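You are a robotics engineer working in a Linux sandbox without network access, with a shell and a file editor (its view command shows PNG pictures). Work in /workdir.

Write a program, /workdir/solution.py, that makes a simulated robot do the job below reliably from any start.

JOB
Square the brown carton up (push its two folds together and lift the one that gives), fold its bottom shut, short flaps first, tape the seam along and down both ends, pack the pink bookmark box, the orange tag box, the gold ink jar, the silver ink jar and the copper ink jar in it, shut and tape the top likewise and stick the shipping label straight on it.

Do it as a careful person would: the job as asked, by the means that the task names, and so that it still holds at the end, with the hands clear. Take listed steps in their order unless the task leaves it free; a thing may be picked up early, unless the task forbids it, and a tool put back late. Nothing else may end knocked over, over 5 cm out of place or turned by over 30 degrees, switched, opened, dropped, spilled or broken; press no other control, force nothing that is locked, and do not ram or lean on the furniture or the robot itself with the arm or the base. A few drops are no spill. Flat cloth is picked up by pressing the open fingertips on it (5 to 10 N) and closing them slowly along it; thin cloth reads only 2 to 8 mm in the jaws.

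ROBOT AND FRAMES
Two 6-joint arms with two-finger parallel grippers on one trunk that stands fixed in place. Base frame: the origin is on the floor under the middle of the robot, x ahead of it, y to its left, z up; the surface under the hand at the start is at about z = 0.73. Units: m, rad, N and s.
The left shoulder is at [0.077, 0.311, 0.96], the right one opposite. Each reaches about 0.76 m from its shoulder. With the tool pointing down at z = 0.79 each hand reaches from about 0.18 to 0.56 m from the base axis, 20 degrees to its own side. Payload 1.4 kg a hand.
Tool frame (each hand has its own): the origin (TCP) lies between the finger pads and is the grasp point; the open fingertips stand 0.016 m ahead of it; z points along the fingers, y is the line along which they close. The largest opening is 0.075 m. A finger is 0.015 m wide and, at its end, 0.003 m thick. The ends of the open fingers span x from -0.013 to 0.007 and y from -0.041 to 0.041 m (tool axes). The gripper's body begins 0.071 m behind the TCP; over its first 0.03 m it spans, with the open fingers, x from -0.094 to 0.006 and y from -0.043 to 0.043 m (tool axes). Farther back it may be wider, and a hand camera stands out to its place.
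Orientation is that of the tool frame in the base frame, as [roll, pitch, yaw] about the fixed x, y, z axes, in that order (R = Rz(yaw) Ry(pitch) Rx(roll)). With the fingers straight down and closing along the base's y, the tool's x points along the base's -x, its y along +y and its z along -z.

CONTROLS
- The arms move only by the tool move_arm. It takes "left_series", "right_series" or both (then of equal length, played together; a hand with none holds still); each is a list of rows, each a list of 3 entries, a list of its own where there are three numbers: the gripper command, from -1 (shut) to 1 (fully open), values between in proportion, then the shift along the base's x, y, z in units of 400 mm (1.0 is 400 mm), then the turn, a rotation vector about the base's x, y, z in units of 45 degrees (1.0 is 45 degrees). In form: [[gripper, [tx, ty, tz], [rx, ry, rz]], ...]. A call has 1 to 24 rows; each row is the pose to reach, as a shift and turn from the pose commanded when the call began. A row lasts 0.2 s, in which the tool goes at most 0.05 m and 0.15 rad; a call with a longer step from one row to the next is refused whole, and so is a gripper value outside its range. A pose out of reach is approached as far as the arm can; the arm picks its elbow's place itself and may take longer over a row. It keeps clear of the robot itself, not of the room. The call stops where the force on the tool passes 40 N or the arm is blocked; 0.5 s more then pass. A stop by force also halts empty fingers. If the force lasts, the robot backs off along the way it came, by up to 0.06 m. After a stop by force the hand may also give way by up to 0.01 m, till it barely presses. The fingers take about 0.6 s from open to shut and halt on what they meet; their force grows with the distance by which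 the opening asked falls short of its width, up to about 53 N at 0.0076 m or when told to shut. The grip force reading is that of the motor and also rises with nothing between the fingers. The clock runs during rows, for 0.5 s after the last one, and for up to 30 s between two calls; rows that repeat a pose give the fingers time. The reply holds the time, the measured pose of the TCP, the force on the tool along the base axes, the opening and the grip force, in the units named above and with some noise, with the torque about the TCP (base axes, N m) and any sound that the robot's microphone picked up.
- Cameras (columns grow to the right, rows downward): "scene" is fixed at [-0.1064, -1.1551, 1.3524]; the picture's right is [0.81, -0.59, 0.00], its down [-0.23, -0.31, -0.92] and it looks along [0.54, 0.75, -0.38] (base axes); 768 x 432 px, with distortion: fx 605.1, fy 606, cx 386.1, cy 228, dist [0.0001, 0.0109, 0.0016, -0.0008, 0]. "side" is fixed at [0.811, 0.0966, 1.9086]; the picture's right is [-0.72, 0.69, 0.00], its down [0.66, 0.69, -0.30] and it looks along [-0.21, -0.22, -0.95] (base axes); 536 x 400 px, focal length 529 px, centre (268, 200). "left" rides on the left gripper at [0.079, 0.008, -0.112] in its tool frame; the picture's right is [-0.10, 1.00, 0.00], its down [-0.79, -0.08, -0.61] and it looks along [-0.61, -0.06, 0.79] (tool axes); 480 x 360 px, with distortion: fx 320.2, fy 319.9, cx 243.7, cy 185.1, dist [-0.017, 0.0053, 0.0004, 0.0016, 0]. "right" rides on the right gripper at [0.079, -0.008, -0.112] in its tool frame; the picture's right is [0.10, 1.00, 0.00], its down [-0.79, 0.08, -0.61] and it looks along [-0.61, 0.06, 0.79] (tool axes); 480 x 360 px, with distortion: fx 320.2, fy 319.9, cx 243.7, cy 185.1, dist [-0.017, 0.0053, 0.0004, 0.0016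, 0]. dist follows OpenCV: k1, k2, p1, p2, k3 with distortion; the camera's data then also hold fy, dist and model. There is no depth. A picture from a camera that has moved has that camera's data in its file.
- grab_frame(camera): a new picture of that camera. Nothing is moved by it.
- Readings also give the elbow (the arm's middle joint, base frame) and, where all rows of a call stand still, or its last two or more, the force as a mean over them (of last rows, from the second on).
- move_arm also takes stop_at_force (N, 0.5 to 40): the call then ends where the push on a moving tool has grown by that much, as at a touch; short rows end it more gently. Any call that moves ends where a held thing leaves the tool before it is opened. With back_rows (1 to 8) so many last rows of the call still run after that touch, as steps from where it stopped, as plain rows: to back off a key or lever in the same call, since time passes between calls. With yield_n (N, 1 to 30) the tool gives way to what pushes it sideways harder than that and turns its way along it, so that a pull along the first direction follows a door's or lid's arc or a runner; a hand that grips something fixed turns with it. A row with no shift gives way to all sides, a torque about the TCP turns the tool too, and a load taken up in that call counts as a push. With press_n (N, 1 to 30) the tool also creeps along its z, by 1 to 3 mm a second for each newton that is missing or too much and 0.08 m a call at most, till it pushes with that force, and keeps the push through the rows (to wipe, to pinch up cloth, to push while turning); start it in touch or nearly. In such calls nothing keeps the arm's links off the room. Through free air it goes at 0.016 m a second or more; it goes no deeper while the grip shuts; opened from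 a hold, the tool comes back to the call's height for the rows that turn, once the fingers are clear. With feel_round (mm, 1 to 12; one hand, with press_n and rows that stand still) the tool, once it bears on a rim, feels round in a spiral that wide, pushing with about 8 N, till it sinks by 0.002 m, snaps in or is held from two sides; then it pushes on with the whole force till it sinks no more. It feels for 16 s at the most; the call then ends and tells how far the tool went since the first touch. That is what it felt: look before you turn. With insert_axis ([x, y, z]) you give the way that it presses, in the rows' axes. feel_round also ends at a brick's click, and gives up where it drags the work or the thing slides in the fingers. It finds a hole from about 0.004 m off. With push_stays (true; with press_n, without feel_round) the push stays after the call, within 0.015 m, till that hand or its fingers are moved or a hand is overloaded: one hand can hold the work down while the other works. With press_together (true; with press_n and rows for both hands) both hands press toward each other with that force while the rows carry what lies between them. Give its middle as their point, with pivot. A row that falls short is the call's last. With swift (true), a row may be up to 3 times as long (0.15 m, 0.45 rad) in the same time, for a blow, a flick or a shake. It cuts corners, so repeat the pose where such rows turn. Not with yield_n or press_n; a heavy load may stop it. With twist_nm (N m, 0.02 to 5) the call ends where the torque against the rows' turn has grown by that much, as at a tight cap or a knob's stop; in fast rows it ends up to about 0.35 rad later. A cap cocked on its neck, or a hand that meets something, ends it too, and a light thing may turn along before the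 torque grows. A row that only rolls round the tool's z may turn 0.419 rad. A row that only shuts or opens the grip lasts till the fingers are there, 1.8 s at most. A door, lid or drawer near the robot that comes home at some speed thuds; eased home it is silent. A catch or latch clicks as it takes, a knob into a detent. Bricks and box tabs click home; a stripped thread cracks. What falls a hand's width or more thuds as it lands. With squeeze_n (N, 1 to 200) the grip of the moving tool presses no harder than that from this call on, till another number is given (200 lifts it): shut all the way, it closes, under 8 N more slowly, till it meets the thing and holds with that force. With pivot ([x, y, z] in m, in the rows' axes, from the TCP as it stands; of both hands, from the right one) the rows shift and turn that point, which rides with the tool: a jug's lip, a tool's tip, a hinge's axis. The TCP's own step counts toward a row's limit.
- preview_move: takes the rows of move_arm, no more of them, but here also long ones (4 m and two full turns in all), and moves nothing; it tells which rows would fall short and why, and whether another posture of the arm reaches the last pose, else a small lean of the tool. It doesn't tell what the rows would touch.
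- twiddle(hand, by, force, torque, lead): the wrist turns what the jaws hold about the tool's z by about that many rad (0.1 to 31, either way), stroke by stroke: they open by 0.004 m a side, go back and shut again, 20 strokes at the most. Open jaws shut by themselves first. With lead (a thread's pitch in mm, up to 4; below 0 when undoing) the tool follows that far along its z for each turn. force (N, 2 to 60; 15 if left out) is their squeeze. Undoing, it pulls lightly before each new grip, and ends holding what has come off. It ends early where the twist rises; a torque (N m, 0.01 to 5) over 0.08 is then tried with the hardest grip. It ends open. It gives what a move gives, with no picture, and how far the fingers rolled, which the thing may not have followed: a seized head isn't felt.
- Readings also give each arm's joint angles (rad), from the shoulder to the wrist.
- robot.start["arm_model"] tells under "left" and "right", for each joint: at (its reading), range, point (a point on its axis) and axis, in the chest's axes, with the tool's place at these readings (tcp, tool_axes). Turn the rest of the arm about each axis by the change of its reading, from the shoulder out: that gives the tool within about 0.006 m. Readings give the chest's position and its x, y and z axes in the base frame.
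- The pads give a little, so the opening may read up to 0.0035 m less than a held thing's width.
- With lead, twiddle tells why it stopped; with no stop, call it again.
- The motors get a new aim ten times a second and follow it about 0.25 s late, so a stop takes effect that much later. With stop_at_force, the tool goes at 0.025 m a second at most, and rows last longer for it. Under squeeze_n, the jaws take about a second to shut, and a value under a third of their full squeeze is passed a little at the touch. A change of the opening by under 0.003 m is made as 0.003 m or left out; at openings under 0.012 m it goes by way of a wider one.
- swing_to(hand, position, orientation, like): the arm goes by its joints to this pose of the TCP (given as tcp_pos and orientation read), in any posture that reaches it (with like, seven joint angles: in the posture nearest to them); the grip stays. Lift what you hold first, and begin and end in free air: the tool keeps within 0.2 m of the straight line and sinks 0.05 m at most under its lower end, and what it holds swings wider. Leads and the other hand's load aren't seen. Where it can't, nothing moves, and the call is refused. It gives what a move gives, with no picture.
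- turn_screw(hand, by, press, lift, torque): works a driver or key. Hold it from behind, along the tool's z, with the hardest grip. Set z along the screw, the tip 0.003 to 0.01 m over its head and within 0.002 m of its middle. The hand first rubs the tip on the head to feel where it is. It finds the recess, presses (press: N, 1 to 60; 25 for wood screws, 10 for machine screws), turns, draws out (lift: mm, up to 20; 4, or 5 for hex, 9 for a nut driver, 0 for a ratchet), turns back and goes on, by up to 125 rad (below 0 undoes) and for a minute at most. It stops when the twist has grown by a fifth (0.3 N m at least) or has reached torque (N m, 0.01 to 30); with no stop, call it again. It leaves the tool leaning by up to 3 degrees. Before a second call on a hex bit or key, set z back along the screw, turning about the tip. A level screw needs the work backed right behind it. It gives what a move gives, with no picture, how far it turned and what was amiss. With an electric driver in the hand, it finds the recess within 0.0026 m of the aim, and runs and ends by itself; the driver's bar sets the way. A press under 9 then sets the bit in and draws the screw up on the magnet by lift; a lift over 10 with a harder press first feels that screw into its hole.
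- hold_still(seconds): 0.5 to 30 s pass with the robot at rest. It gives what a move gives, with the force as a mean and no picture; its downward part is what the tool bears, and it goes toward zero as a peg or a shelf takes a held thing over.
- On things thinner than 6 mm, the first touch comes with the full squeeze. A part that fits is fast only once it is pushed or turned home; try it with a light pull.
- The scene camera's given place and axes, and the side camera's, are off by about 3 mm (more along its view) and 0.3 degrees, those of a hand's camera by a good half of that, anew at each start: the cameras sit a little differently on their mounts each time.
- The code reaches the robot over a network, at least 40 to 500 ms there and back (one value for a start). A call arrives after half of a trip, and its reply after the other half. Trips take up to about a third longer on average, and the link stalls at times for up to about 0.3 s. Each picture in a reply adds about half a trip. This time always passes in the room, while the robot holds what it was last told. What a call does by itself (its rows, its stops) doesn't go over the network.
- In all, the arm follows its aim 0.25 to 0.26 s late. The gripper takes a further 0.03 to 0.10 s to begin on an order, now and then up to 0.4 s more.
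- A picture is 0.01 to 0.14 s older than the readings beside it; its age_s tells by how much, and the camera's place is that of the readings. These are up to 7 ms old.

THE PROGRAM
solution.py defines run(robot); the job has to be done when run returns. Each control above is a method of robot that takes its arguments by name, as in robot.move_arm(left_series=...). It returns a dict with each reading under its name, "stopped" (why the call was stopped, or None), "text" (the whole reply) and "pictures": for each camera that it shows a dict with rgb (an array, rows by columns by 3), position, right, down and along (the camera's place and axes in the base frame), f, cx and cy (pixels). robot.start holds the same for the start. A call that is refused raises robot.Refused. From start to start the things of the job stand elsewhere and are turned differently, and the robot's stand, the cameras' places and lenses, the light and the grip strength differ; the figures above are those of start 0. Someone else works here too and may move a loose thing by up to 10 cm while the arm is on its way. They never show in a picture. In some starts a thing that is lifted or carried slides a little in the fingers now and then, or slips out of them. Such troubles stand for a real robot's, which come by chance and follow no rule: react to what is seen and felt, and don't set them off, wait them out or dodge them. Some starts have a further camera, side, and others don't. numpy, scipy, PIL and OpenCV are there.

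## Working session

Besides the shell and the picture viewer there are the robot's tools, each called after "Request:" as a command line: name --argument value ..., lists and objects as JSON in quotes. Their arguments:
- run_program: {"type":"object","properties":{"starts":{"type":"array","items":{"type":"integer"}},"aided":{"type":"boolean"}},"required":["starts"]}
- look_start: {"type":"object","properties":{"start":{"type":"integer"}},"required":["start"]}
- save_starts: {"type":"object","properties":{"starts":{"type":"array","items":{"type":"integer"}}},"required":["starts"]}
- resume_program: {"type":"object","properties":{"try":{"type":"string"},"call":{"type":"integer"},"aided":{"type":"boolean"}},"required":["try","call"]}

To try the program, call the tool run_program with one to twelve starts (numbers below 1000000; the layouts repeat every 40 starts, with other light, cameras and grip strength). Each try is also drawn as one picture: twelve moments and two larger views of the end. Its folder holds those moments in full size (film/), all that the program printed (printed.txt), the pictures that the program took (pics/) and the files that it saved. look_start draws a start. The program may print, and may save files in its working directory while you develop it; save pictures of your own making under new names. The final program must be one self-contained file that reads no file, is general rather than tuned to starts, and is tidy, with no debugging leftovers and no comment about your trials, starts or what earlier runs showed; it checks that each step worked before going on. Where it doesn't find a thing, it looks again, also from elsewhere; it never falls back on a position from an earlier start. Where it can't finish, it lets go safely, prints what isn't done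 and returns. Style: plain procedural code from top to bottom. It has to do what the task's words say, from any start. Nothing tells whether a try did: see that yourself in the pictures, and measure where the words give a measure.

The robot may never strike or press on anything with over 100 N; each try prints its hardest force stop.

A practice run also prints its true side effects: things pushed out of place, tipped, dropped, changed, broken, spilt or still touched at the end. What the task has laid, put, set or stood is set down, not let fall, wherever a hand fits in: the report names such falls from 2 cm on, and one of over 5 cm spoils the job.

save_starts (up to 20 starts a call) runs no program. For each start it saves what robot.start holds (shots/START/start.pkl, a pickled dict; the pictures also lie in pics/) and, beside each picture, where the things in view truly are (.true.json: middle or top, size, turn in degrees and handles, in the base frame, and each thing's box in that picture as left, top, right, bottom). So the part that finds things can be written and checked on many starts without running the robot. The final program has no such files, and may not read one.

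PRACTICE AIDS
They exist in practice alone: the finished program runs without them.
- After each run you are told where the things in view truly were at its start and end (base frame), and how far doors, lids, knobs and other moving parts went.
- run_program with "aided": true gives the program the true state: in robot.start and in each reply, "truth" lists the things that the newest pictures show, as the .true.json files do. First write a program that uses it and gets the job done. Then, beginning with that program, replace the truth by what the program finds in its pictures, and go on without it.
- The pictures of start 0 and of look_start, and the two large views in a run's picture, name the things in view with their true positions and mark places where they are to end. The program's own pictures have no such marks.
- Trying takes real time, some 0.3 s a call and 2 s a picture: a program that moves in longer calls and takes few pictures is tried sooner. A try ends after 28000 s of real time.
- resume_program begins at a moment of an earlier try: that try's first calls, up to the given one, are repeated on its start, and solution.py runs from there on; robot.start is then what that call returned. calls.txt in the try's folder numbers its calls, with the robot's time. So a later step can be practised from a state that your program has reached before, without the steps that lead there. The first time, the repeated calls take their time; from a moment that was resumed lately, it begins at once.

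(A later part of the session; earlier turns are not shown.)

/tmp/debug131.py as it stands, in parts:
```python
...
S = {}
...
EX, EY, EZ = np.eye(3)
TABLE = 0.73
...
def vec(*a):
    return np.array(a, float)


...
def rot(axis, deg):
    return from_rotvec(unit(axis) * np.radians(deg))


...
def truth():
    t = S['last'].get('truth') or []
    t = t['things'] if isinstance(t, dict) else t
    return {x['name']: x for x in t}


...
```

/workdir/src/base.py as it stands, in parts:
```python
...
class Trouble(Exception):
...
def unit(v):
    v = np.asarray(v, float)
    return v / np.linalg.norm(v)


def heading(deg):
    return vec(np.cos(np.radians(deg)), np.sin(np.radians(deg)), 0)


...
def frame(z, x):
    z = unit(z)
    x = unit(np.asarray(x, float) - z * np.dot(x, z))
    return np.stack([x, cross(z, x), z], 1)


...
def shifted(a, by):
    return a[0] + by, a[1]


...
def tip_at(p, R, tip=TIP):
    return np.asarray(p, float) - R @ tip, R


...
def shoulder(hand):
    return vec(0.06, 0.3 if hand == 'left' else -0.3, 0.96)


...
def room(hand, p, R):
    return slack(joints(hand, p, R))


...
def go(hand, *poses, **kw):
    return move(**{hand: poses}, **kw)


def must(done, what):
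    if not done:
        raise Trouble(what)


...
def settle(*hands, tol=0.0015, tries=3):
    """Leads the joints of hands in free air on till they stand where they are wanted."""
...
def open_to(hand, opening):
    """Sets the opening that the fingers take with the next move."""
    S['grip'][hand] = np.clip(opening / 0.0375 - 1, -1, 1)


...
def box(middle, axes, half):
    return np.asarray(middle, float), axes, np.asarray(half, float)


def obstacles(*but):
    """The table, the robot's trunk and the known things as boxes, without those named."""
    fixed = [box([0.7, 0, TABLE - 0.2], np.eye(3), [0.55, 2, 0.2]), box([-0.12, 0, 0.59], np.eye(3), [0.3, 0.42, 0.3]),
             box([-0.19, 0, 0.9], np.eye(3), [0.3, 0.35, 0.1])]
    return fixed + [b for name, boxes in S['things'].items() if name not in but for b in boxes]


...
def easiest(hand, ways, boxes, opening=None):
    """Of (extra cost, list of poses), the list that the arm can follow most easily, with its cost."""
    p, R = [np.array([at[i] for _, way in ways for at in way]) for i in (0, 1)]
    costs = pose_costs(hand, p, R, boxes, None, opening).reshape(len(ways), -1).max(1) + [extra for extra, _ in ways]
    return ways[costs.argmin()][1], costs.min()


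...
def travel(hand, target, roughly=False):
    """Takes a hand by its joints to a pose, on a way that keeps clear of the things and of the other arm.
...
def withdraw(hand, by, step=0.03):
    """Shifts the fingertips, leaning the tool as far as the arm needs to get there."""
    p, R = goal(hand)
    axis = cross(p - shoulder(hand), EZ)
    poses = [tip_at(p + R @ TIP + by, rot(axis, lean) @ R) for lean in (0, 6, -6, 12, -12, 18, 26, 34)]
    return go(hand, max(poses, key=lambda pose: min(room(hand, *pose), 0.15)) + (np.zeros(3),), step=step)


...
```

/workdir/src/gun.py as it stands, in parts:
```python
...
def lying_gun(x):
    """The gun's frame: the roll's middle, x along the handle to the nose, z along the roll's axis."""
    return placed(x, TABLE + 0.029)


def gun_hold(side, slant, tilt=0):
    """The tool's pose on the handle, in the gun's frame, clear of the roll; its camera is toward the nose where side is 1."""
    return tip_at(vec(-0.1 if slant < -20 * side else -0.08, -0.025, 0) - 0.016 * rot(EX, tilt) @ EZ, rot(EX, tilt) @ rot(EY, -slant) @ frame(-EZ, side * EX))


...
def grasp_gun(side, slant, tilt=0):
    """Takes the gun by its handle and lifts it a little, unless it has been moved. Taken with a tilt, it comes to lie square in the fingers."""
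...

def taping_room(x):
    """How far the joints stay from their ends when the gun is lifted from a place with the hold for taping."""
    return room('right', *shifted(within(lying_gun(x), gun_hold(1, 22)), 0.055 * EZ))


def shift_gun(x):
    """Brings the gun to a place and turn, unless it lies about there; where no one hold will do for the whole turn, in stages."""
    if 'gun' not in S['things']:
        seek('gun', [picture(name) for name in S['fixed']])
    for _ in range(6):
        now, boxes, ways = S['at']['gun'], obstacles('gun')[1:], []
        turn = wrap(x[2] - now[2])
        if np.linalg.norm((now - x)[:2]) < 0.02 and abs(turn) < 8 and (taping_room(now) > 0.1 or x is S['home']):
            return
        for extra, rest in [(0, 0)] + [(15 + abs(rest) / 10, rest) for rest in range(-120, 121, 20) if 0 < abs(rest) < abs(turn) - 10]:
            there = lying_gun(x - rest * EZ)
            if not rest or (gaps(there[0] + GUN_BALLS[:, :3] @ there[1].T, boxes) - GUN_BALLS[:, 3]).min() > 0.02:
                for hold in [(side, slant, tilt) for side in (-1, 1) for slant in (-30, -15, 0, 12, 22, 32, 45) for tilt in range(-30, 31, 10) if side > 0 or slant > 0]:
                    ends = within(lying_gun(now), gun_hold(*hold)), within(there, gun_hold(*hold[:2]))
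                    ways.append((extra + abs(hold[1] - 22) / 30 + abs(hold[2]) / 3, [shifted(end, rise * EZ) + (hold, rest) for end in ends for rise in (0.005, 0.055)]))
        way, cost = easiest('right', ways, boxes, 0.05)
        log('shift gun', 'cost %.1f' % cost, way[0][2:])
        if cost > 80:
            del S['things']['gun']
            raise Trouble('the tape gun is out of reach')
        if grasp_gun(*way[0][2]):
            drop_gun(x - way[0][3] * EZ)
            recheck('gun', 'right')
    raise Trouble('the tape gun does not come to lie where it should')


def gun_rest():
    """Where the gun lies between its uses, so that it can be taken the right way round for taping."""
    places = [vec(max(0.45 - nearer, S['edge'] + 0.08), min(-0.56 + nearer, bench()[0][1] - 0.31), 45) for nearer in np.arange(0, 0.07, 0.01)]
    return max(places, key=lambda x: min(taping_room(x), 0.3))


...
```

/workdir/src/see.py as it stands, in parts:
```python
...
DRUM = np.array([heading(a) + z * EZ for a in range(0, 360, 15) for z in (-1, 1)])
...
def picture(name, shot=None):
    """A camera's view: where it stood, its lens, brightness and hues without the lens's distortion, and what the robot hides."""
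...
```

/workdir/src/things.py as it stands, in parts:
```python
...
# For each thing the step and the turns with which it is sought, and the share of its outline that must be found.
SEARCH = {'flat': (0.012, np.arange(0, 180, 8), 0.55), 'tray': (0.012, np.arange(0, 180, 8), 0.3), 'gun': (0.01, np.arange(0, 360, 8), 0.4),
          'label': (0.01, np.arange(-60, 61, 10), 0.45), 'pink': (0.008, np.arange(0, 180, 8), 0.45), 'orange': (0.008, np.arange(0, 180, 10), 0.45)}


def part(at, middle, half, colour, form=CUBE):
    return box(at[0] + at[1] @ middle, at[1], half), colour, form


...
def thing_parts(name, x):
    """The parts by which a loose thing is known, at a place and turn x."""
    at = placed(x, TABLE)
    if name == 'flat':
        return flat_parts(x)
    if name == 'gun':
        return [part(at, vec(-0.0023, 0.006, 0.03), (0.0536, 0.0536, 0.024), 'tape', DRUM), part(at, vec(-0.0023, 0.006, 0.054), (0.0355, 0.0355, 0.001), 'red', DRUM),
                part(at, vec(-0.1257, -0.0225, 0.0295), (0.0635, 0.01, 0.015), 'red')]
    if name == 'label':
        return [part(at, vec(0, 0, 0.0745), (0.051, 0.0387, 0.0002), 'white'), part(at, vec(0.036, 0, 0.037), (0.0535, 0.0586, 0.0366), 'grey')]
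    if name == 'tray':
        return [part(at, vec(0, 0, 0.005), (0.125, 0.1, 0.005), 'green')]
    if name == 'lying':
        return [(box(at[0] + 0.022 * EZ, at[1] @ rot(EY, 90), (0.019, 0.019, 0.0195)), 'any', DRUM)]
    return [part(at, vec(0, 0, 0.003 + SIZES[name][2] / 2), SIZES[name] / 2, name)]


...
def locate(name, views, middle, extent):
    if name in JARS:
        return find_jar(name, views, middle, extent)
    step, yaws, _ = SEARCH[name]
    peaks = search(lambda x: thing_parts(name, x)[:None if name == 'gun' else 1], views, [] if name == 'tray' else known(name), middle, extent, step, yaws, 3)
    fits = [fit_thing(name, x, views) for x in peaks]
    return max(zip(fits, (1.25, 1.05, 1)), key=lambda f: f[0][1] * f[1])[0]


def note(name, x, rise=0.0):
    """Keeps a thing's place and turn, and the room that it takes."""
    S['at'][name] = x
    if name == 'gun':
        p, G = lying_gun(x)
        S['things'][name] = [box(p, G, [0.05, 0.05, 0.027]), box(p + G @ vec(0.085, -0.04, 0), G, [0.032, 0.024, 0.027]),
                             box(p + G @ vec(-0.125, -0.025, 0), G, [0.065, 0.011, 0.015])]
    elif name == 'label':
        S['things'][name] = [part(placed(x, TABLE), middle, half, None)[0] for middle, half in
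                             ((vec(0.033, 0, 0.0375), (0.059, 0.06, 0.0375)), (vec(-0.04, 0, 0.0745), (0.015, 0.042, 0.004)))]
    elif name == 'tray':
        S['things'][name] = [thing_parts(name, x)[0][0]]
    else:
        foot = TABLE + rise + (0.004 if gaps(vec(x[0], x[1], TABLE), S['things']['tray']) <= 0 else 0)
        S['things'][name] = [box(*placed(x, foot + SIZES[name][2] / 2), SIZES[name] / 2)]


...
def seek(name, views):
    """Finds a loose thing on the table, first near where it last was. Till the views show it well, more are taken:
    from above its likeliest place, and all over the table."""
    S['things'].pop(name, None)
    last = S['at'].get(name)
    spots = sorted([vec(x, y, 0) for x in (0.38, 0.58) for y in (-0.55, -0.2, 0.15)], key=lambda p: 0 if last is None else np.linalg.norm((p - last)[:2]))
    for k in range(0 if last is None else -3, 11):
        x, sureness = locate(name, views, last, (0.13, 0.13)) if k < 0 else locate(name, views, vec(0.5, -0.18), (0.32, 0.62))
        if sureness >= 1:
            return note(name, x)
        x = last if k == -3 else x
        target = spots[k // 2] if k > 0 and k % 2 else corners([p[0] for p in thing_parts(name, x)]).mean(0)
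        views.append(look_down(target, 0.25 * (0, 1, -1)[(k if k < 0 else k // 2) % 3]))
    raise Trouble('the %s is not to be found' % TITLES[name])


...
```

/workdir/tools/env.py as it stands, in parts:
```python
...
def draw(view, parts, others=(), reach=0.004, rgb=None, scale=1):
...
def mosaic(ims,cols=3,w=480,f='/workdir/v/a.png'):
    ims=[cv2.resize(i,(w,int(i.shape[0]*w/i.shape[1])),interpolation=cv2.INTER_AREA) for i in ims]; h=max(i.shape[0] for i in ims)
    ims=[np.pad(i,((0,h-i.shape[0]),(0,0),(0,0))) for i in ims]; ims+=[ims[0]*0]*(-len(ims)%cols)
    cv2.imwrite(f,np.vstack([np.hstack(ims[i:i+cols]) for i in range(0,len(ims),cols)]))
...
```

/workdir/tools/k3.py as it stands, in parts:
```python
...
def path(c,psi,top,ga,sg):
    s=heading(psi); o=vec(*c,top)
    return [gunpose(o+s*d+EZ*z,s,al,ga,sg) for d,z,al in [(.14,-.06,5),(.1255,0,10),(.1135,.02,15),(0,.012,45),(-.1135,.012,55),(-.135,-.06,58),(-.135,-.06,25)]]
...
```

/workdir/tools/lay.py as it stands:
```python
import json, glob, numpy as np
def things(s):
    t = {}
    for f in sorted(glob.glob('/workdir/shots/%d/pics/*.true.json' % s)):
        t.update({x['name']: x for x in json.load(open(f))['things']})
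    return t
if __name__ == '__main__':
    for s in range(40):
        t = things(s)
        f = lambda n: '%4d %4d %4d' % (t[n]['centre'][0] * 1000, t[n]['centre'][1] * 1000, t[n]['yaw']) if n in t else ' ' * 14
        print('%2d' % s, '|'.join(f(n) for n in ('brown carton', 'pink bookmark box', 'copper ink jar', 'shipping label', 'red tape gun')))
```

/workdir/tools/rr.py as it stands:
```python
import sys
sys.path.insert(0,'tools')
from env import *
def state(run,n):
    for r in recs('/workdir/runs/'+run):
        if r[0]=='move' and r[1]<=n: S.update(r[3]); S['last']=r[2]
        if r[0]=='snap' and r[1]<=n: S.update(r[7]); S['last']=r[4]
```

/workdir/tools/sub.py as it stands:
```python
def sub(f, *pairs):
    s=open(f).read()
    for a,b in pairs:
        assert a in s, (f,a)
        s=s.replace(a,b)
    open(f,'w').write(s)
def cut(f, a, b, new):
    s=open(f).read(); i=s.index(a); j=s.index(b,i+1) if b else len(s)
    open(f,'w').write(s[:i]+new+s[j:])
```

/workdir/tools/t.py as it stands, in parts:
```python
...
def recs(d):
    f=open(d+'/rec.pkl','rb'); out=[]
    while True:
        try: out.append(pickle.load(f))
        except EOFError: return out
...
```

```bash
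cd /workdir && cat src/dbg.py | head -120; cat tools/env.py; grep -n "def pose_costs" -A22 src/base.py; grep -n "def cover" -A22 src/see.py; ls exp
```

```text
import pickle
REC = open('rec.pkl', 'wb')
LOG = open('log.txt', 'w')
np.set_printoptions(precision=4, suppress=True, linewidth=200, legacy='1.25')


def log(*a):
    print(*a, file=LOG, flush=True)


def slim(r):
    return {k: v for k, v in r.items() if k != 'pictures'}


def dump(*a):
    pickle.dump(a, REC)
    REC.flush()


def mine():
    return {k: v for k, v in S.items() if k not in ('robot', 'last', 'axes', 'n', 'cache', 'seen', 'fresh')}


def trace(r, plan):
    S['n'] = S.get('n', 0) + 1
    S['fresh'] = {}
    dump('move', S['n'], slim(r), mine(), list(plan))
    for h in plan:
        g, G = goal(h)
        log('  #%d %s' % (S['n'], h[0]), (tip(h) * 1000).round(0), 'e', ((tip(h) - g - G @ S['point'][h]) * 1000).round(0), 'F', np.round(r[h + '_wrist_force']), 'w%.1f/%.0f' % (1000 * r[h + '_gripper_width'], r[h + '_finger_force']), (r['stopped'] or '')[:70])
    for line in r['text'].split('\n'):
        if not line.startswith(('t:', 'stop', 'left_', 'right_', 'chest', 'left joints', 'right joints')) and line:
            log('     !', line)


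def truth():
    t = S['last'].get('truth') or []
    t = t['things'] if isinstance(t, dict) else t
    return {x['name']: x for x in t}


def wait(t):
    S['n'] = S.get('n', 0) + 1
    S['last'] = S['robot'].hold_still(seconds=t)


def mark(name):
    wait(0.5)
    dump('move', S['n'], slim(S['last']), mine(), [])
    log('MARK', name, S['n'])


def resume(robot, run, n):
    begin(robot)
    f = open('/workdir/runs/%s/rec.pkl' % run, 'rb')
    while True:
        try:
            r = pickle.load(f)
        except EOFError:
            break
        if r[0] == 'move' and r[1] <= n:
            S.update(r[3])
    S['n'] = n
    log('resumed', run, n, robot.start.get('t'))



def grab(name):
    S['n'] = S.get('n', 0) + 1
    r = S['robot'].grab_frame(camera=name)
    S['last'] = {**S['last'], **slim(r)}
    S.setdefault('seen', {}).update(truth()); S.setdefault('fresh', {}).update(truth())
    dump('snap', S['n'], name, r['pictures'][name], slim(S['last']), r.get('truth'), {h: np.copy(S['fault'][h]) for h in HANDS}, mine())
    return r['pictures'][name]
exec(open('/workdir/tools/t.py').read())
for f in ('carton', 'see', 'things', 'survey', 'square', 'turn', 'flaps', 'gun', 'pack', 'label'):
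    try: exec(open('/workdir/src/%s.py' % f).read())
    except FileNotFoundError: pass
exec(open('/workdir/exp/common.py').read())
log = print
S['fault']={h:np.zeros(11) for h in HANDS}; S['grip']={h:-1 for h in HANDS}; S['held']={h:np.zeros((0,4)) for h in HANDS}; S['things']={}
def scene(dx, dy):
    S['things'] = {}; things37()
    for k in S['things']: S['things'][k] = [(m + vec(dx, dy if k != 'board' else dy, 0), a, h) for m, a, h in S['things'][k]]
def truth():
    t = S['last'].get('truth') or []
    t = t['things'] if isinstance(t, dict) else t
    return {x['name']: x for x in t}
from lay import things
import time
def start(s):
    st=pickle.load(open('/workdir/shots/%d/start.pkl'%s,'rb'))
    class R: pass
    R.start=st; S.clear(); begin(R); return st
def draw(view, parts, others=(), reach=0.004, rgb=None, scale=1):
    L=view['look']; g=L[...,0]+(L[...,2]/2-L[...,1]/3)/3; im=np.dstack([g-L[...,2]/2,g,g+L[...,1]/3])-10
    im=(255*(np.clip(im,0,255)/255)**.8).astype(np.uint8); im[view['free']==0]//=2
    im=cv2.resize(im,None,fx=scale,fy=scale,interpolation=cv2.INTER_CUBIC)
    if len(parts):
        line=contour(view,parts,others,0.007)
        if len(line['points'])>3:
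            miss,sure,pixel=edges(view,line,reach)
            for uv,s,m,p,b in zip(pixels(view,line['points'])[0],sure,miss,pixel,line['backed']):
                cv2.circle(im,tuple(((uv+.5)*scale*16-8).astype(int).tolist()),20,((0,255,0) if not b else (255,255,0)) if s>.25 and abs(m)<2*p+.001 else ((0,0,255) if not b else (255,0,255)),-1,16,4)
    return im
def mosaic(ims,cols=3,w=480,f='/workdir/v/a.png'):
    ims=[cv2.resize(i,(w,int(i.shape[0]*w/i.shape[1])),interpolation=cv2.INTER_AREA) for i in ims]; h=max(i.shape[0] for i in ims)
    ims=[np.pad(i,((0,h-i.shape[0]),(0,0),(0,0))) for i in ims]; ims+=[ims[0]*0]*(-len(ims)%cols)
    cv2.imwrite(f,np.vstack([np.hstack(ims[i:i+cols]) for i in range(0,len(ims),cols)]))
def quiet(*a): pass
def own(t):
    global log
    S.pop('own',None); keep=S.get('last'); S['last']={'truth':list(t.values())}; l=log; log=quiet; c=truth_carton(t); log=l; S['last']=keep; return c
448:def pose_costs(hand, p, R, boxes, other=None, opening=None, soft=()):
449-    """What speaks against each of many tool poses: joints near their ends, boxes and the other arm too near.
450-    The fingers' ends may touch the soft boxes."""
451-    q = joints(hand, p, R)
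452-    free = slack(q)
453-    cost, ok = np.full(len(q), np.inf), free > 0.08
454-    if ok.any():
455-        middles, radii, gap = arm_balls(hand, q[ok], hand_shape(hand, opening))
456-        d = gaps(middles, boxes)
457-        if len(soft):
458-            d[:, 12:] = np.minimum(d[:, 12:], gaps(middles[:, 12:], soft) + 0.003)
459-        wrist = np.linalg.norm((middles[:, -7] - shoulder(hand))[:, :2], axis=1)
460-        cost[ok] = (np.maximum(0.45 - free[ok], 0) / 0.25) ** 2 + (np.maximum(0.16 - wrist, 0) / 0.03) ** 2
461-        cost[ok] += (np.maximum(0.16 - np.linalg.norm(middles[:, 64:86] - shoulder(hand), axis=-1).min(-1), 0) / 0.02) ** 2
462-        if other is not None:
463-            d = np.minimum(d, apart(middles, OTHER[hand], other) - 0.01)
464-            cost[ok] += (np.maximum(0.16 - crowding(hand, q[ok], other), 0) / 0.01) ** 2
465-        clear = ((d - radii) / gap).min(-1)
466-        cost[ok] += (np.maximum(1.3 - clear, 0) / 0.6) ** 2 + (np.maximum(0.5 - clear, 0) / 0.12) ** 2
467-    return cost
468-
469-
470-def touches(at, into, **more):
186:def cover(view, parts, move, margin):
187-    """How well an outline parts its colour from the rest, for each of many ways in which move shifts its points."""
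188-    line = contour(view, parts, None, 1.5 * margin)
189-    line = {key: value[~line['backed']] for key, value in line.items()}
190-    if not len(line['points']):
191-        return 0
192-    inner, outer = [pixels(view, move(line['points'] + side * margin * line['out']).swapaxes(0, 1))[0] for side in (-1, 1)]
193-    return ((np.clip(colours(view, line, inner) - colours(view, line, outer), -0.5, 1) - 0.2) * sample(view['free'], inner) * sample(view['free'], outer)).sum(0)
194-
195-
196-def search(make, views, others, middle, extent, step, yaws, count=1):
197-    """Of the free places within an extent of a middle and these turns, those few at which make(x, y, yaw) covers its colours best."""
198-    shifts = np.array([[x, y, 0] for x in np.arange(-extent[0], extent[0], step) for y in np.arange(-extent[1], extent[1], step)])
199-    scores, peaks = np.zeros((len(yaws), len(shifts))), []
200-    for view in views:
201-        for i, yaw in enumerate(yaws):
202-            scores[i] += cover(view, make(vec(*middle[:2], yaw)), lambda points: points + shifts[:, None], step)
203-    scores[:, gaps(make(vec(*middle[:2], 0))[0][0][0] + shifts, others) < 0.01] = -np.inf
204-    for _ in range(count):
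205-        i, j = np.unravel_index(scores.argmax(), scores.shape)
206-        peaks.append(vec(*(middle[:2] + shifts[j, :2]), yaws[i]))
207-        scores[np.ix_(np.abs(wrap(np.asarray(yaws) - yaws[i])) < 25, np.linalg.norm(shifts - shifts[j], axis=1) < 3 * step)] = -np.inf
208-    return peaks
a1.py
a10.py
a2.py
a3.py
a4.py
a5.py
a6.py
a7.py
a8.py
a9.py
c1.py
c2.py
common.py
e1.py
e2.py
e3.py
e4.py
e5.py
f1.py
fs.py
full.py
g1.py
g2.py
g3.py
oor.py
p1.py
pf.py
res.py
s1.py
s2.py
s3.py
s4.py
s5.py
s6.py
s7.py
s8.py
s9.py
sq.py
sq_edge.py
sq_t.py
sqx.py
t1.py
tp.py
view.py
x1.py
```

```bash
cd /workdir && cp -r src /tmp/src132 && python3 - <<'E'
exec(open('tools/sub.py').read())
sub('src/things.py',
("'gun': (0.01, np.arange(0, 360, 8), 0.4),\n", "'gun': (0.01, np.arange(0, 360, 8), 0.4),\n          'standing': (0.01, np.arange(0, 360, 8), 0.45),\n"),
("""    if name == 'label':
        return [part(at, vec(0, 0, 0.0745)""", """    if name == 'standing':
        return [part(standing_gun(x), vec(0, 0, 0.001), (0.05, 0.05, 0.024), 'tape', DRUM), part(standing_gun(x), vec(0, 0, 0.025), (0.0355, 0.0355, 0.001), 'red', DRUM),
                part(standing_gun(x), vec(-0.1257, -0.0225, 0), (0.0635, 0.01, 0.015), 'red')]
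    if name == 'label':
        return [part(at, vec(0, 0, 0.0745)"""),
("[:None if name == 'gun' else 1]", "[:None if name in ('gun', 'standing') else 1]"),
)
sub('src/gun.py',
("""def gun_hold(side""", '''def standing_gun(x):
    """The gun's frame where it has landed on the rim of its roll and the end of its handle."""
    return vec(x[0], x[1], TABLE + 0.05), rot(EZ, x[2]) @ rot(EY, -19) @ rot(EX, -90)


def gun_hold(side'''))
E
grep -n "^def picture" -A22 src/see.py; grep -n "def error" -A14 exp/common.py
cat > tools/sg.py <<'E'
import sys
exec(open('/workdir/tools/rr.py').read())
run,a,b=sys.argv[1],int(sys.argv[2]),int(sys.argv[3])
ims=[]
for r in recs('/workdir/runs/'+run):
    if r[0]=='snap' and a<=r[1]<=b and r[2]=='right':
        S.update(r[7]); S['last']=r[4]
        grab=lambda name: r[3]
        v=picture('right')
        t=[x for x in truth().values() if x['name']=='red tape gun']
        if not t: continue
        S['things'].pop('gun',None)
        log=quiet
        c=vec(*t[0]['centre'][:2],0)
        f1=locate('standing',[v],c,(0.13,0.13)); f2=locate('gun',[v],c,(0.13,0.13))
        print(r[1],t[0]['centre'],t[0].get('tilt'),t[0]['yaw'],'standing',f1[0].round(3),round(f1[1],2),'flat',f2[0].round(3),round(f2[1],2))
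        ims.append(draw(v,thing_parts('standing',f1[0])))
mosaic(ims[:9])
E
OMP_NUM_THREADS=1 python3 tools/sg.py 132_start484 874 900; cp v/a.png v/b.png; OMP_NUM_THREADS=1 python3 tools/sg.py 130_start468 735 770
```

```text
21:def picture(name, shot=None):
22-    """A camera's view: where it stood, its lens, brightness and hues without the lens's distortion, and what the robot hides."""
23-    shot = shot or grab(name)
24-    K = np.array([[shot['f'], 0, shot['cx'] - 0.5], [0, shot.get('fy', shot['f']), shot['cy'] - 0.5], [0, 0, 1]])
25-    rgba = cv2.undistort(np.dstack([shot['rgb'], np.ones(shot['rgb'].shape[:2])]).astype(np.float32), K, np.array(shot.get('dist', np.zeros(5)), float))
26-    sharp, soft = [cv2.GaussianBlur(rgba[..., :3], (0, 0), blur) + 10 for blur in (0.6, 1.0)]
27-    view = dict(name=name, K=K, look=np.dstack([sharp.mean(2), 3 * (soft[..., 0] - soft[..., 1]), 2 * (soft[..., 1] - soft[..., 2])]),
28-                hues=np.log(soft[..., :2] / soft[..., 1:]), glare=ramp(soft[..., 0], 240, 258), free=(rgba[..., 3] > 0.99).astype(np.uint8), arms=np.zeros((0, 4)), likeness={})
29-    view['pose'] = vec(*shot['position']), Rotation.from_matrix(np.array([shot[k] for k in ('right', 'down', 'along')]).T).as_matrix()
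30-    if name in HANDS:
31-        p, R = read_pose(name)
32-        view.update(q=read_joints(name), mount=(R.T @ (view['pose'][0] - p), R.T @ view['pose'][1]))
33-        view['pose'] = within(pose(name), view['mount'])
34-        fingers = hand_shape(name, width(name))[:64, :3]
35-        for side in (0, 1):
36-            ends = np.vstack([fingers[side::2], fingers[side::2] * vec(1, 0, 1) + (side - 0.5) * width(name) * EY])
37-            cv2.fillConvexPoly(view['free'], cv2.convexHull(pixels(dict(view, pose=view['mount']), ends)[0].astype(np.int32)), 0)
38-        view['free'][int(K[1, 2] + 0.32 * K[1, 1]):] = 0
39-    else:
40-        view['pose'] = nudged(view['pose'], S['nudge'].get(name, np.zeros(6)))
41-        uv, depth = pixels(view, PLINTH)
42-        cv2.fillConvexPoly(view['free'], cv2.convexHull(uv[depth > 0.1].astype(np.int32)), 0)
43-    view['free'] = cv2.erode(view['free'], np.ones((11, 11), np.uint8), borderValue=0)
42:def error(name, x):
43-    t = true_x(name)
44-    return '' if t is None else 'ERR %.0f %.0f %.0f' % (*(1000 * (x - t)[:2]), 0 if name in JARS else wrap(x[2] - t[2], 360 if name in ('gun', 'flat') else 180))
45-
46-def judge(c, found, i, views):
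47-    t = truth_carton(S.get('fresh', {}))
48-    text = ''
49-    if t is not None:
50-        flip = np.diag(c['axes'].T @ t['axes']).round()
51-        text = 'ERR %s rot %s open %.0f flaps %s' % ((1000 * (c['middle'] - t['middle'])).round(0), np.degrees(rotvec(c['axes'] @ t['axes'].T)).round(0), c['opened'] - t['opened'], t['flaps'].round(0))
52-    log('  see #%d' % S.get('n', 0), i, [v['name'][:2] for v in views], 'found %.2f' % found, (1000 * c['middle']).round(0), 'yaw %.0f open %.0f' % (bearing(c['axes'][:, 0]), c['opened']), c['flaps'].round(0), text)
53-    return c
54-
55-
56-def judge_open():Traceback (most recent call last):
  File "/workdir/tools/sg.py", line 9, in <module>
    v=picture('right')
  File "<string>", line 23, in picture
NameError: name 'grab' is not defined
Traceback (most recent call last):
  File "/workdir/tools/sg.py", line 9, in <module>
    v=picture('right')
  File "<string>", line 23, in picture
NameError: name 'grab' is not defined
```

```bash
cd /workdir && sed -i "s/        grab=lambda name: r\[3\]//; s/v=picture('right')/v=picture('right',r[3])/" tools/sg.py && head -5 tools/rr.py >/dev/null; sed -i "s#^exec(open('/workdir/tools/rr.py').read())#sys.path.insert(0,'/workdir/tools'); import env; env.log=env.quiet\nexec(open('/workdir/tools/rr.py').read())#" tools/sg.py
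OMP_NUM_THREADS=1 python3 tools/sg.py 132_start484 874 900; cp v/a.png v/b.png; OMP_NUM_THREADS=1 python3 tools/sg.py 130_start468 735 770; python3 -c "
from PIL import Image
a,b=Image.open('v/b.png'),Image.open('v/a.png'); im=Image.new('RGB',(1440,min(a.height,720)+min(b.height,360))); im.paste(a,(0,0)); im.paste(b,(0,min(a.height,720))); im.save('v/c.png')"
```

```text
877 [0.445, -0.588, 0.779] 90 81.0 standing [ 0.446 -0.557 81.187] 1.6 flat [ 0.444 -0.553 74.442] 0.62
880 [0.445, -0.588, 0.779] 90 81.0 standing [ 0.445 -0.559 80.928] 1.16 flat [ 0.444 -0.552 73.683] 0.75
882 [0.445, -0.588, 0.779] 90 81.0 standing [ 0.446 -0.561 81.624] 1.17 flat [ 0.482 -0.543 60.758] 0.53
885 [0.445, -0.588, 0.779] 90 81.0 standing [ 0.446 -0.556 81.197] 1.44 flat [ 0.447 -0.553 72.509] 0.5
888 [0.445, -0.588, 0.779] 90 81.0 standing [ 0.444 -0.559 80.886] 1.3 flat [ 0.443 -0.554 73.247] 0.63
890 [0.445, -0.588, 0.779] 90 81.0 standing [ 0.445 -0.559 81.252] 1.18 flat [ 0.446 -0.553 72.968] 0.62
892 [0.445, -0.588, 0.779] 90 81.0 standing [ 0.421 -0.494 96.209] 0.7 flat [ 0.4   -0.494 22.676] 0.06
894 [0.445, -0.588, 0.779] 90 81.0 standing [ 0.445 -0.562 81.533] 1.44 flat [ 0.481 -0.547 62.393] 0.51
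900 [0.445, -0.588, 0.779] 90 81.0 standing [ 0.446 -0.556 81.188] 1.42 flat [ 0.445 -0.552 73.87 ] 0.54
746 [0.524, -0.777, 0.779] 90 37.0 standing [ 0.552 -0.763 36.711] 1.58 flat [ 0.562 -0.778 18.613] 0.94
749 [0.524, -0.777, 0.779] 90 37.0 standing [ 0.56  -0.757 39.128] 1.1 flat [  0.426  -0.83  206.036] 0.8
751 [0.524, -0.777, 0.779] 90 37.0 standing [ 0.558 -0.76  37.176] 1.25 flat [  0.464  -0.877 228.305] 0.78
757 [0.524, -0.777, 0.779] 90 37.0 standing [ 0.547 -0.764 37.193] 0.99 flat [ 0.564 -0.787 15.315] 0.99
760 [0.524, -0.777, 0.779] 90 37.0 standing [ 0.394 -0.907  0.   ] 0.0 flat [ 0.394 -0.907  0.   ] 0.0
763 [0.524, -0.777, 0.779] 90 37.0 standing [ 0.394 -0.907  0.   ] 0.0 flat [ 0.394 -0.907  0.   ] 0.0
765 [0.524, -0.777, 0.779] 90 37.0 standing [ 0.558 -0.766 35.956] 1.37 flat [ 0.558 -0.762 25.992] 0.99
```

View /workdir/v/c.png

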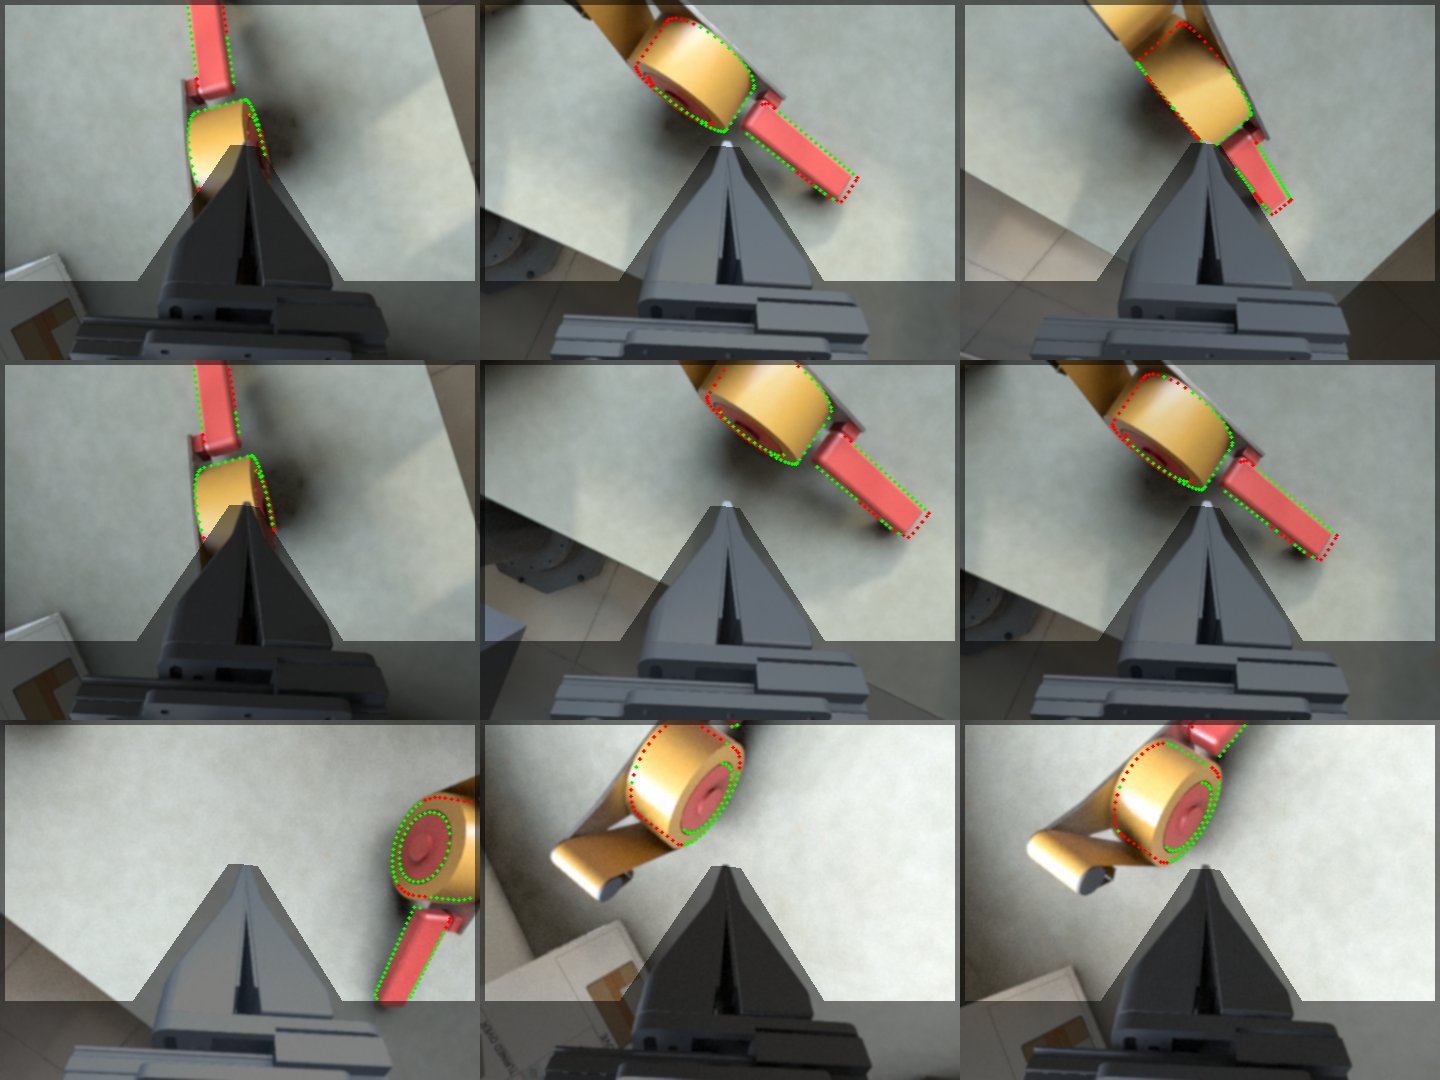

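```bash
cd /workdir && python3 - <<'E'
exec(open('tools/sub.py').read())
sub('src/things.py',
("""'gun': (0.01, np.arange(0, 360, 8), 0.4),
          'standing': (0.01, np.arange(0, 360, 8), 0.45),
          'label': (0.01, np.arange(-60, 61, 10), 0.45), 'pink': (0.008, np.arange(0, 180, 8), 0.45), 'orange': (0.008, np.arange(0, 180, 10), 0.45)}""",
"""'gun': (0.01, np.arange(0, 360, 8), 0.4),
          'label': (0.01, np.arange(-60, 61, 10), 0.45), 'pink': (0.008, np.arange(0, 180, 8), 0.45), 'orange': (0.008, np.arange(0, 180, 10), 0.45),
          'standing': (0.01, np.arange(0, 360, 8), 0.45)}"""),
("""        return [part(standing_gun(x), vec(0, 0, 0.001), (0.05, 0.05, 0.024), 'tape', DRUM), part(standing_gun(x), vec(0, 0, 0.025), (0.0355, 0.0355, 0.001), 'red', DRUM),
                part(standing_gun(x), vec(-0.1257, -0.0225, 0), (0.0635, 0.01, 0.015), 'red')]""",
"""        at = standing_gun(x)
        return [part(at, vec(0, 0, 0.001), (0.05, 0.05, 0.024), 'tape', DRUM), part(at, vec(0, 0, 0.025), (0.0355, 0.0355, 0.001), 'red', DRUM),
                part(at, vec(-0.1257, -0.0225, 0), (0.0635, 0.01, 0.015), 'red')]"""),
("""        p, G = lying_gun(x)
        S['things'][name] = [box(p, G, [0.05, 0.05, 0.027]), box(p + G @ vec(0.085, -0.04, 0), G, [0.032, 0.024, 0.027]),
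                             box(p + G @ vec(-0.125, -0.025, 0), G, [0.065, 0.011, 0.015])]
""", """        S['things'][name] = gun_boxes(*lying_gun(x))
"""),
("""    from above its likeliest place, and all over the table.\"\"\"
    S['things'].pop(name, None)
    last = S['at'].get(name)
""", """    from above its likeliest place, and all over the table. A gun that has slipped may stand on edge.\"\"\"
    S['things'].pop(name, None)
    last, forms = S['at'].get(name), [name] + ['standing'] * (name == 'gun' and name in S['slipped'])
"""),
("""        x, sureness = locate(name, views, last, (0.13, 0.13)) if k < 0 else locate(name, views, vec(0.5, -0.18), (0.32, 0.62))
        if sureness >= 1:
            return note(name, x)
        x = last if k == -3 else x
""", """        region = (last, (0.13, 0.13)) if k < 0 else (vec(0.5, -0.18), (0.32, 0.62))
        x, sureness, form = max([locate(form, views, *region) + (form,) for form in forms], key=lambda fit: fit[1])
        if sureness >= 1 and form == name:
            return note(name, x)
        if sureness >= 1:
            x = last = tip_gun_over(x)
            views = []
        x = last if k == -3 else x
"""),
)
sub('src/gun.py',
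("""def gun_hold(side""", '''def gun_boxes(p, G):
    return [box(p, G, [0.05, 0.05, 0.027]), box(p + G @ vec(0.085, -0.04, 0), G, [0.032, 0.024, 0.027]), box(p + G @ vec(-0.125, -0.025, 0), G, [0.065, 0.011, 0.015])]


def gun_hold(side'''),
("""def taping_room(x):""", '''def nudge_gun(pushes):
    """Pushes the gun with the shut fingertips by the easiest of these pushes, each a cost, a start and a shift. Its place is unknown after that."""
    ways = []
    for cost, start, shift in pushes:
        out = unit((start - shoulder('right')) * vec(1, 1, 0))
        for lean, R in [(lean, frame(lean * out - EZ, heading(yaw))) for lean in (0, 0.3, 0.6, 1) for yaw in range(0, 360, 30)]:
            stuck = room('right', *tip_at(start + shift, R)) < 0.1
            ways.append((cost + lean + 100 * stuck, [tip_at(start + rise * EZ, R) + (shift,) for rise in (0.06, 0)]))
    (above, start), cost = easiest('right', ways, obstacles(), 0)
    log('nudge gun', 'cost %.1f' % cost, start[0], start[2])
    try:
        must(cost < 80, 'the tape gun is out of reach')
        open_to('right', 0)
        travel('right', above[:2])
        settle('right', tries=1)
        go('right', start[:2], step=0.01)
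        go('right', shifted(start[:2], start[2]), step=0.006)
        withdraw('right', 0.1 * EZ - 0.15 * start[2])
    finally:
        del S['things']['gun']


def tip_gun_over(x):
    """Tips a gun that stands on edge back onto its plate. Gives about where it comes to lie."""
    p, G = standing_gun(x)
    S['things']['gun'] = gun_boxes(p, G)
    nudge_gun([(0, p + 0.035 * EZ + gap * G[:, 2], -(gap + 0.035) * G[:, 2]) for gap in (0.05, 0.07)])
    return x - 0.08 * G[:, 2]


def draw_gun_in():
    """Swings the handle of a gun that cannot be grasped toward the place where the gun rests."""
    p, G = lying_gun(S['at']['gun'])
    toward = unit((gun_rest() + vec(-0.05, 0.05, 0) - p) * vec(1, 1, 0))
    nudge_gun([(30 * (1 - side * G[:, 1] @ toward), p + G @ vec(s, -0.025 - side * gap, -0.005), side * (gap + 0.09) * G[:, 1])
               for side in (-1, 1) for s in (-0.09, -0.12, -0.15) for gap in (0.03, 0.055)])


def taping_room(x):'''),
("""    if 'gun' not in S['things']:
        seek('gun', [picture(name) for name in S['fixed']])
    for _ in range(6):
""", """    for _ in range(7):
        if 'gun' not in S['things']:
            seek('gun', [picture(name) for name in S['fixed']])
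"""),
("""            del S['things']['gun']
            raise Trouble('the tape gun is out of reach')
        if grasp_gun(*way[0][2]):""", """            draw_gun_in()
        elif grasp_gun(*way[0][2]):"""),
)
E
cat exp/full.py; grep -n "def shifted" -A4 src/base.py; grep -n "def room" -A4 src/base.py
cat > tools/ng.py <<'E'
import sys
sys.path.insert(0,'/workdir/tools'); import env
src=open('/workdir/src/gun.py').read()
exec(open('/workdir/tools/rr.py').read())
class Done(Exception): pass
def tr(*a,**k): raise Done()
env.travel=tr; env.open_to=lambda *a:None
state('132_start494',369)
def t(f,*a):
    t0=time.time()
    try: f(*a)
    except Done: print('  ok %.1fs'%(time.time()-t0))
    except Trouble as e: print('  ',e)
for x in [(0.6865,-0.4445,82),(0.60,-0.825,37),(0.7,-0.5,0),(0.7,-0.5,180),(0.66,-0.55,130),(0.66,-0.6,-90),(0.6,-0.7,150),(0.33,-0.5,10),(0.5,-0.6,200),(0.72,-0.4,90)]:
    note('gun',vec(*x)); print(x); t(draw_gun_in)
for x in [(0.445,-0.559,81),(0.555,-0.763,37),(0.5,-0.6,0),(0.5,-0.6,180),(0.5,-0.6,270),(0.62,-0.5,270),(0.62,-0.5,90)]:
    print('tip',x); t(tip_gun_over,vec(*x))
E
OMP_NUM_THREADS=1 python3 tools/ng.py;  OMP_NUM_THREADS=1 python3 tools/sg.py 132_start494 358 400;  OMP_NUM_THREADS=1 python3 tools/sg.py 132_start488 165 190
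```

```text
TRIES = 6


def run(robot):
    begin(robot)
    work(STEPS)
85:def shifted(a, by):
86-    return a[0] + by, a[1]
87-
88-
89-def within(outer, inner):
179:def room(hand, p, R):
180-    return slack(joints(hand, p, R))
181-
182-
183-def read_pose(hand, reply=None):
(0.6865, -0.4445, 82)
nudge gun cost 159.1 [ 0.636 -0.527  0.768] [ 0.144 -0.02  -0.   ]
   the tape gun is out of reach
(0.6, -0.825, 37)
nudge gun cost 162.7 [ 0.455 -0.882  0.765] [ 0.087 -0.116 -0.   ]
   the tape gun is out of reach
(0.7, -0.5, 0)
nudge gun cost 30.3 [ 0.546 -0.492  0.769] [-0.   -0.12 -0.  ]
  ok 0.1s
(0.7, -0.5, 180)
nudge gun cost inf [ 0.789 -0.505  0.77 ] [ 0.    0.12 -0.  ]
   the tape gun is out of reach
(0.66, -0.55, 130)
nudge gun cost inf [ 0.713 -0.622  0.77 ] [ 0.092  0.077 -0.   ]
   the tape gun is out of reach
(0.66, -0.6, -90)
nudge gun cost 3.0 [ 0.68  -0.447  0.766] [-0.145 -0.    -0.   ]
  ok 0.1s
(0.6, -0.7, 150)
nudge gun cost inf [ 0.674 -0.749  0.77 ] [ 0.06   0.104 -0.   ]
   the tape gun is out of reach
(0.33, -0.5, 10)
nudge gun cost 24.8 [ 0.24  -0.511  0.77 ] [ 0.021 -0.118 -0.   ]
  ok 0.1s
(0.5, -0.6, 200)
nudge gun cost 4.1 [ 0.588 -0.593  0.768] [-0.05   0.136 -0.   ]
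  ok 0.1s
(0.72, -0.4, 90)
nudge gun cost 159.7 [ 0.679 -0.488  0.765] [ 0.145 -0.    -0.   ]
   the tape gun is out of reach
tip (0.445, -0.559, 81)
nudge gun cost 0.2 [ 0.376 -0.547  0.831] [ 0.104 -0.016 -0.   ]
  ok 0.0s
tip (0.555, -0.763, 37)
nudge gun cost 100.7 [ 0.506 -0.702  0.829] [ 0.063 -0.084 -0.   ]
   the tape gun is out of reach
tip (0.5, -0.6, 0)
nudge gun cost 0.3 [ 0.496 -0.549  0.83 ] [ 0.    -0.085 -0.   ]
  ok 0.0s
tip (0.5, -0.6, 180)
nudge gun cost 1.0 [ 0.496 -0.668  0.83 ] [ 0.     0.105 -0.   ]
  ok 0.0s
tip (0.5, -0.6, 270)
nudge gun cost 0.6 [ 0.544 -0.595  0.829] [-0.085  0.    -0.   ]
  ok 0.0s
tip (0.62, -0.5, 270)
nudge gun cost 1.0 [ 0.68  -0.496  0.826] [-0.105  0.    -0.   ]
  ok 0.0s
tip (0.62, -0.5, 90)
nudge gun cost 0.6 [ 0.562 -0.498  0.829] [ 0.085 -0.    -0.   ]
  ok 0.0s
362 [0.68, -0.483, 0.759] 0 83.0 standing [  0.656  -0.455 104.176] 0.99 flat [ 0.681 -0.445 82.838] 0.99
367 [0.68, -0.483, 0.759] 0 83.0 standing [ 0.68  -0.461 95.531] 0.99 flat [ 0.686 -0.451 82.909] 0.99
370 [0.68, -0.483, 0.759] 0 83.0 standing [ 0.688 -0.448 91.476] 0.85 flat [ 0.686 -0.445 82.232] 1.82
387 [0.68, -0.483, 0.759] 0 83.0 standing [ 0.687 -0.451 91.587] 0.87 flat [ 0.686 -0.447 81.99 ] 1.76
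172 [0.509, -0.631, 0.759] 0 41.0 standing [ 0.532 -0.598 29.801] 0.88 flat [ 0.537 -0.602 37.103] 0.28
175 [0.509, -0.631, 0.759] 0 41.0 standing [ 0.526 -0.599 60.461] 0.79 flat [ 0.538 -0.605 40.789] 1.72
178 [0.509, -0.631, 0.759] 0 41.0 standing [ 0.556 -0.621 26.476] 0.45 flat [  0.397  -0.768 222.018] 0.72
189 [0.427, -0.59, 0.759] 0 45.0 standing [ 0.474 -0.574 41.5  ] 0.53 flat [ 0.45  -0.565 44.146] 1.69
```

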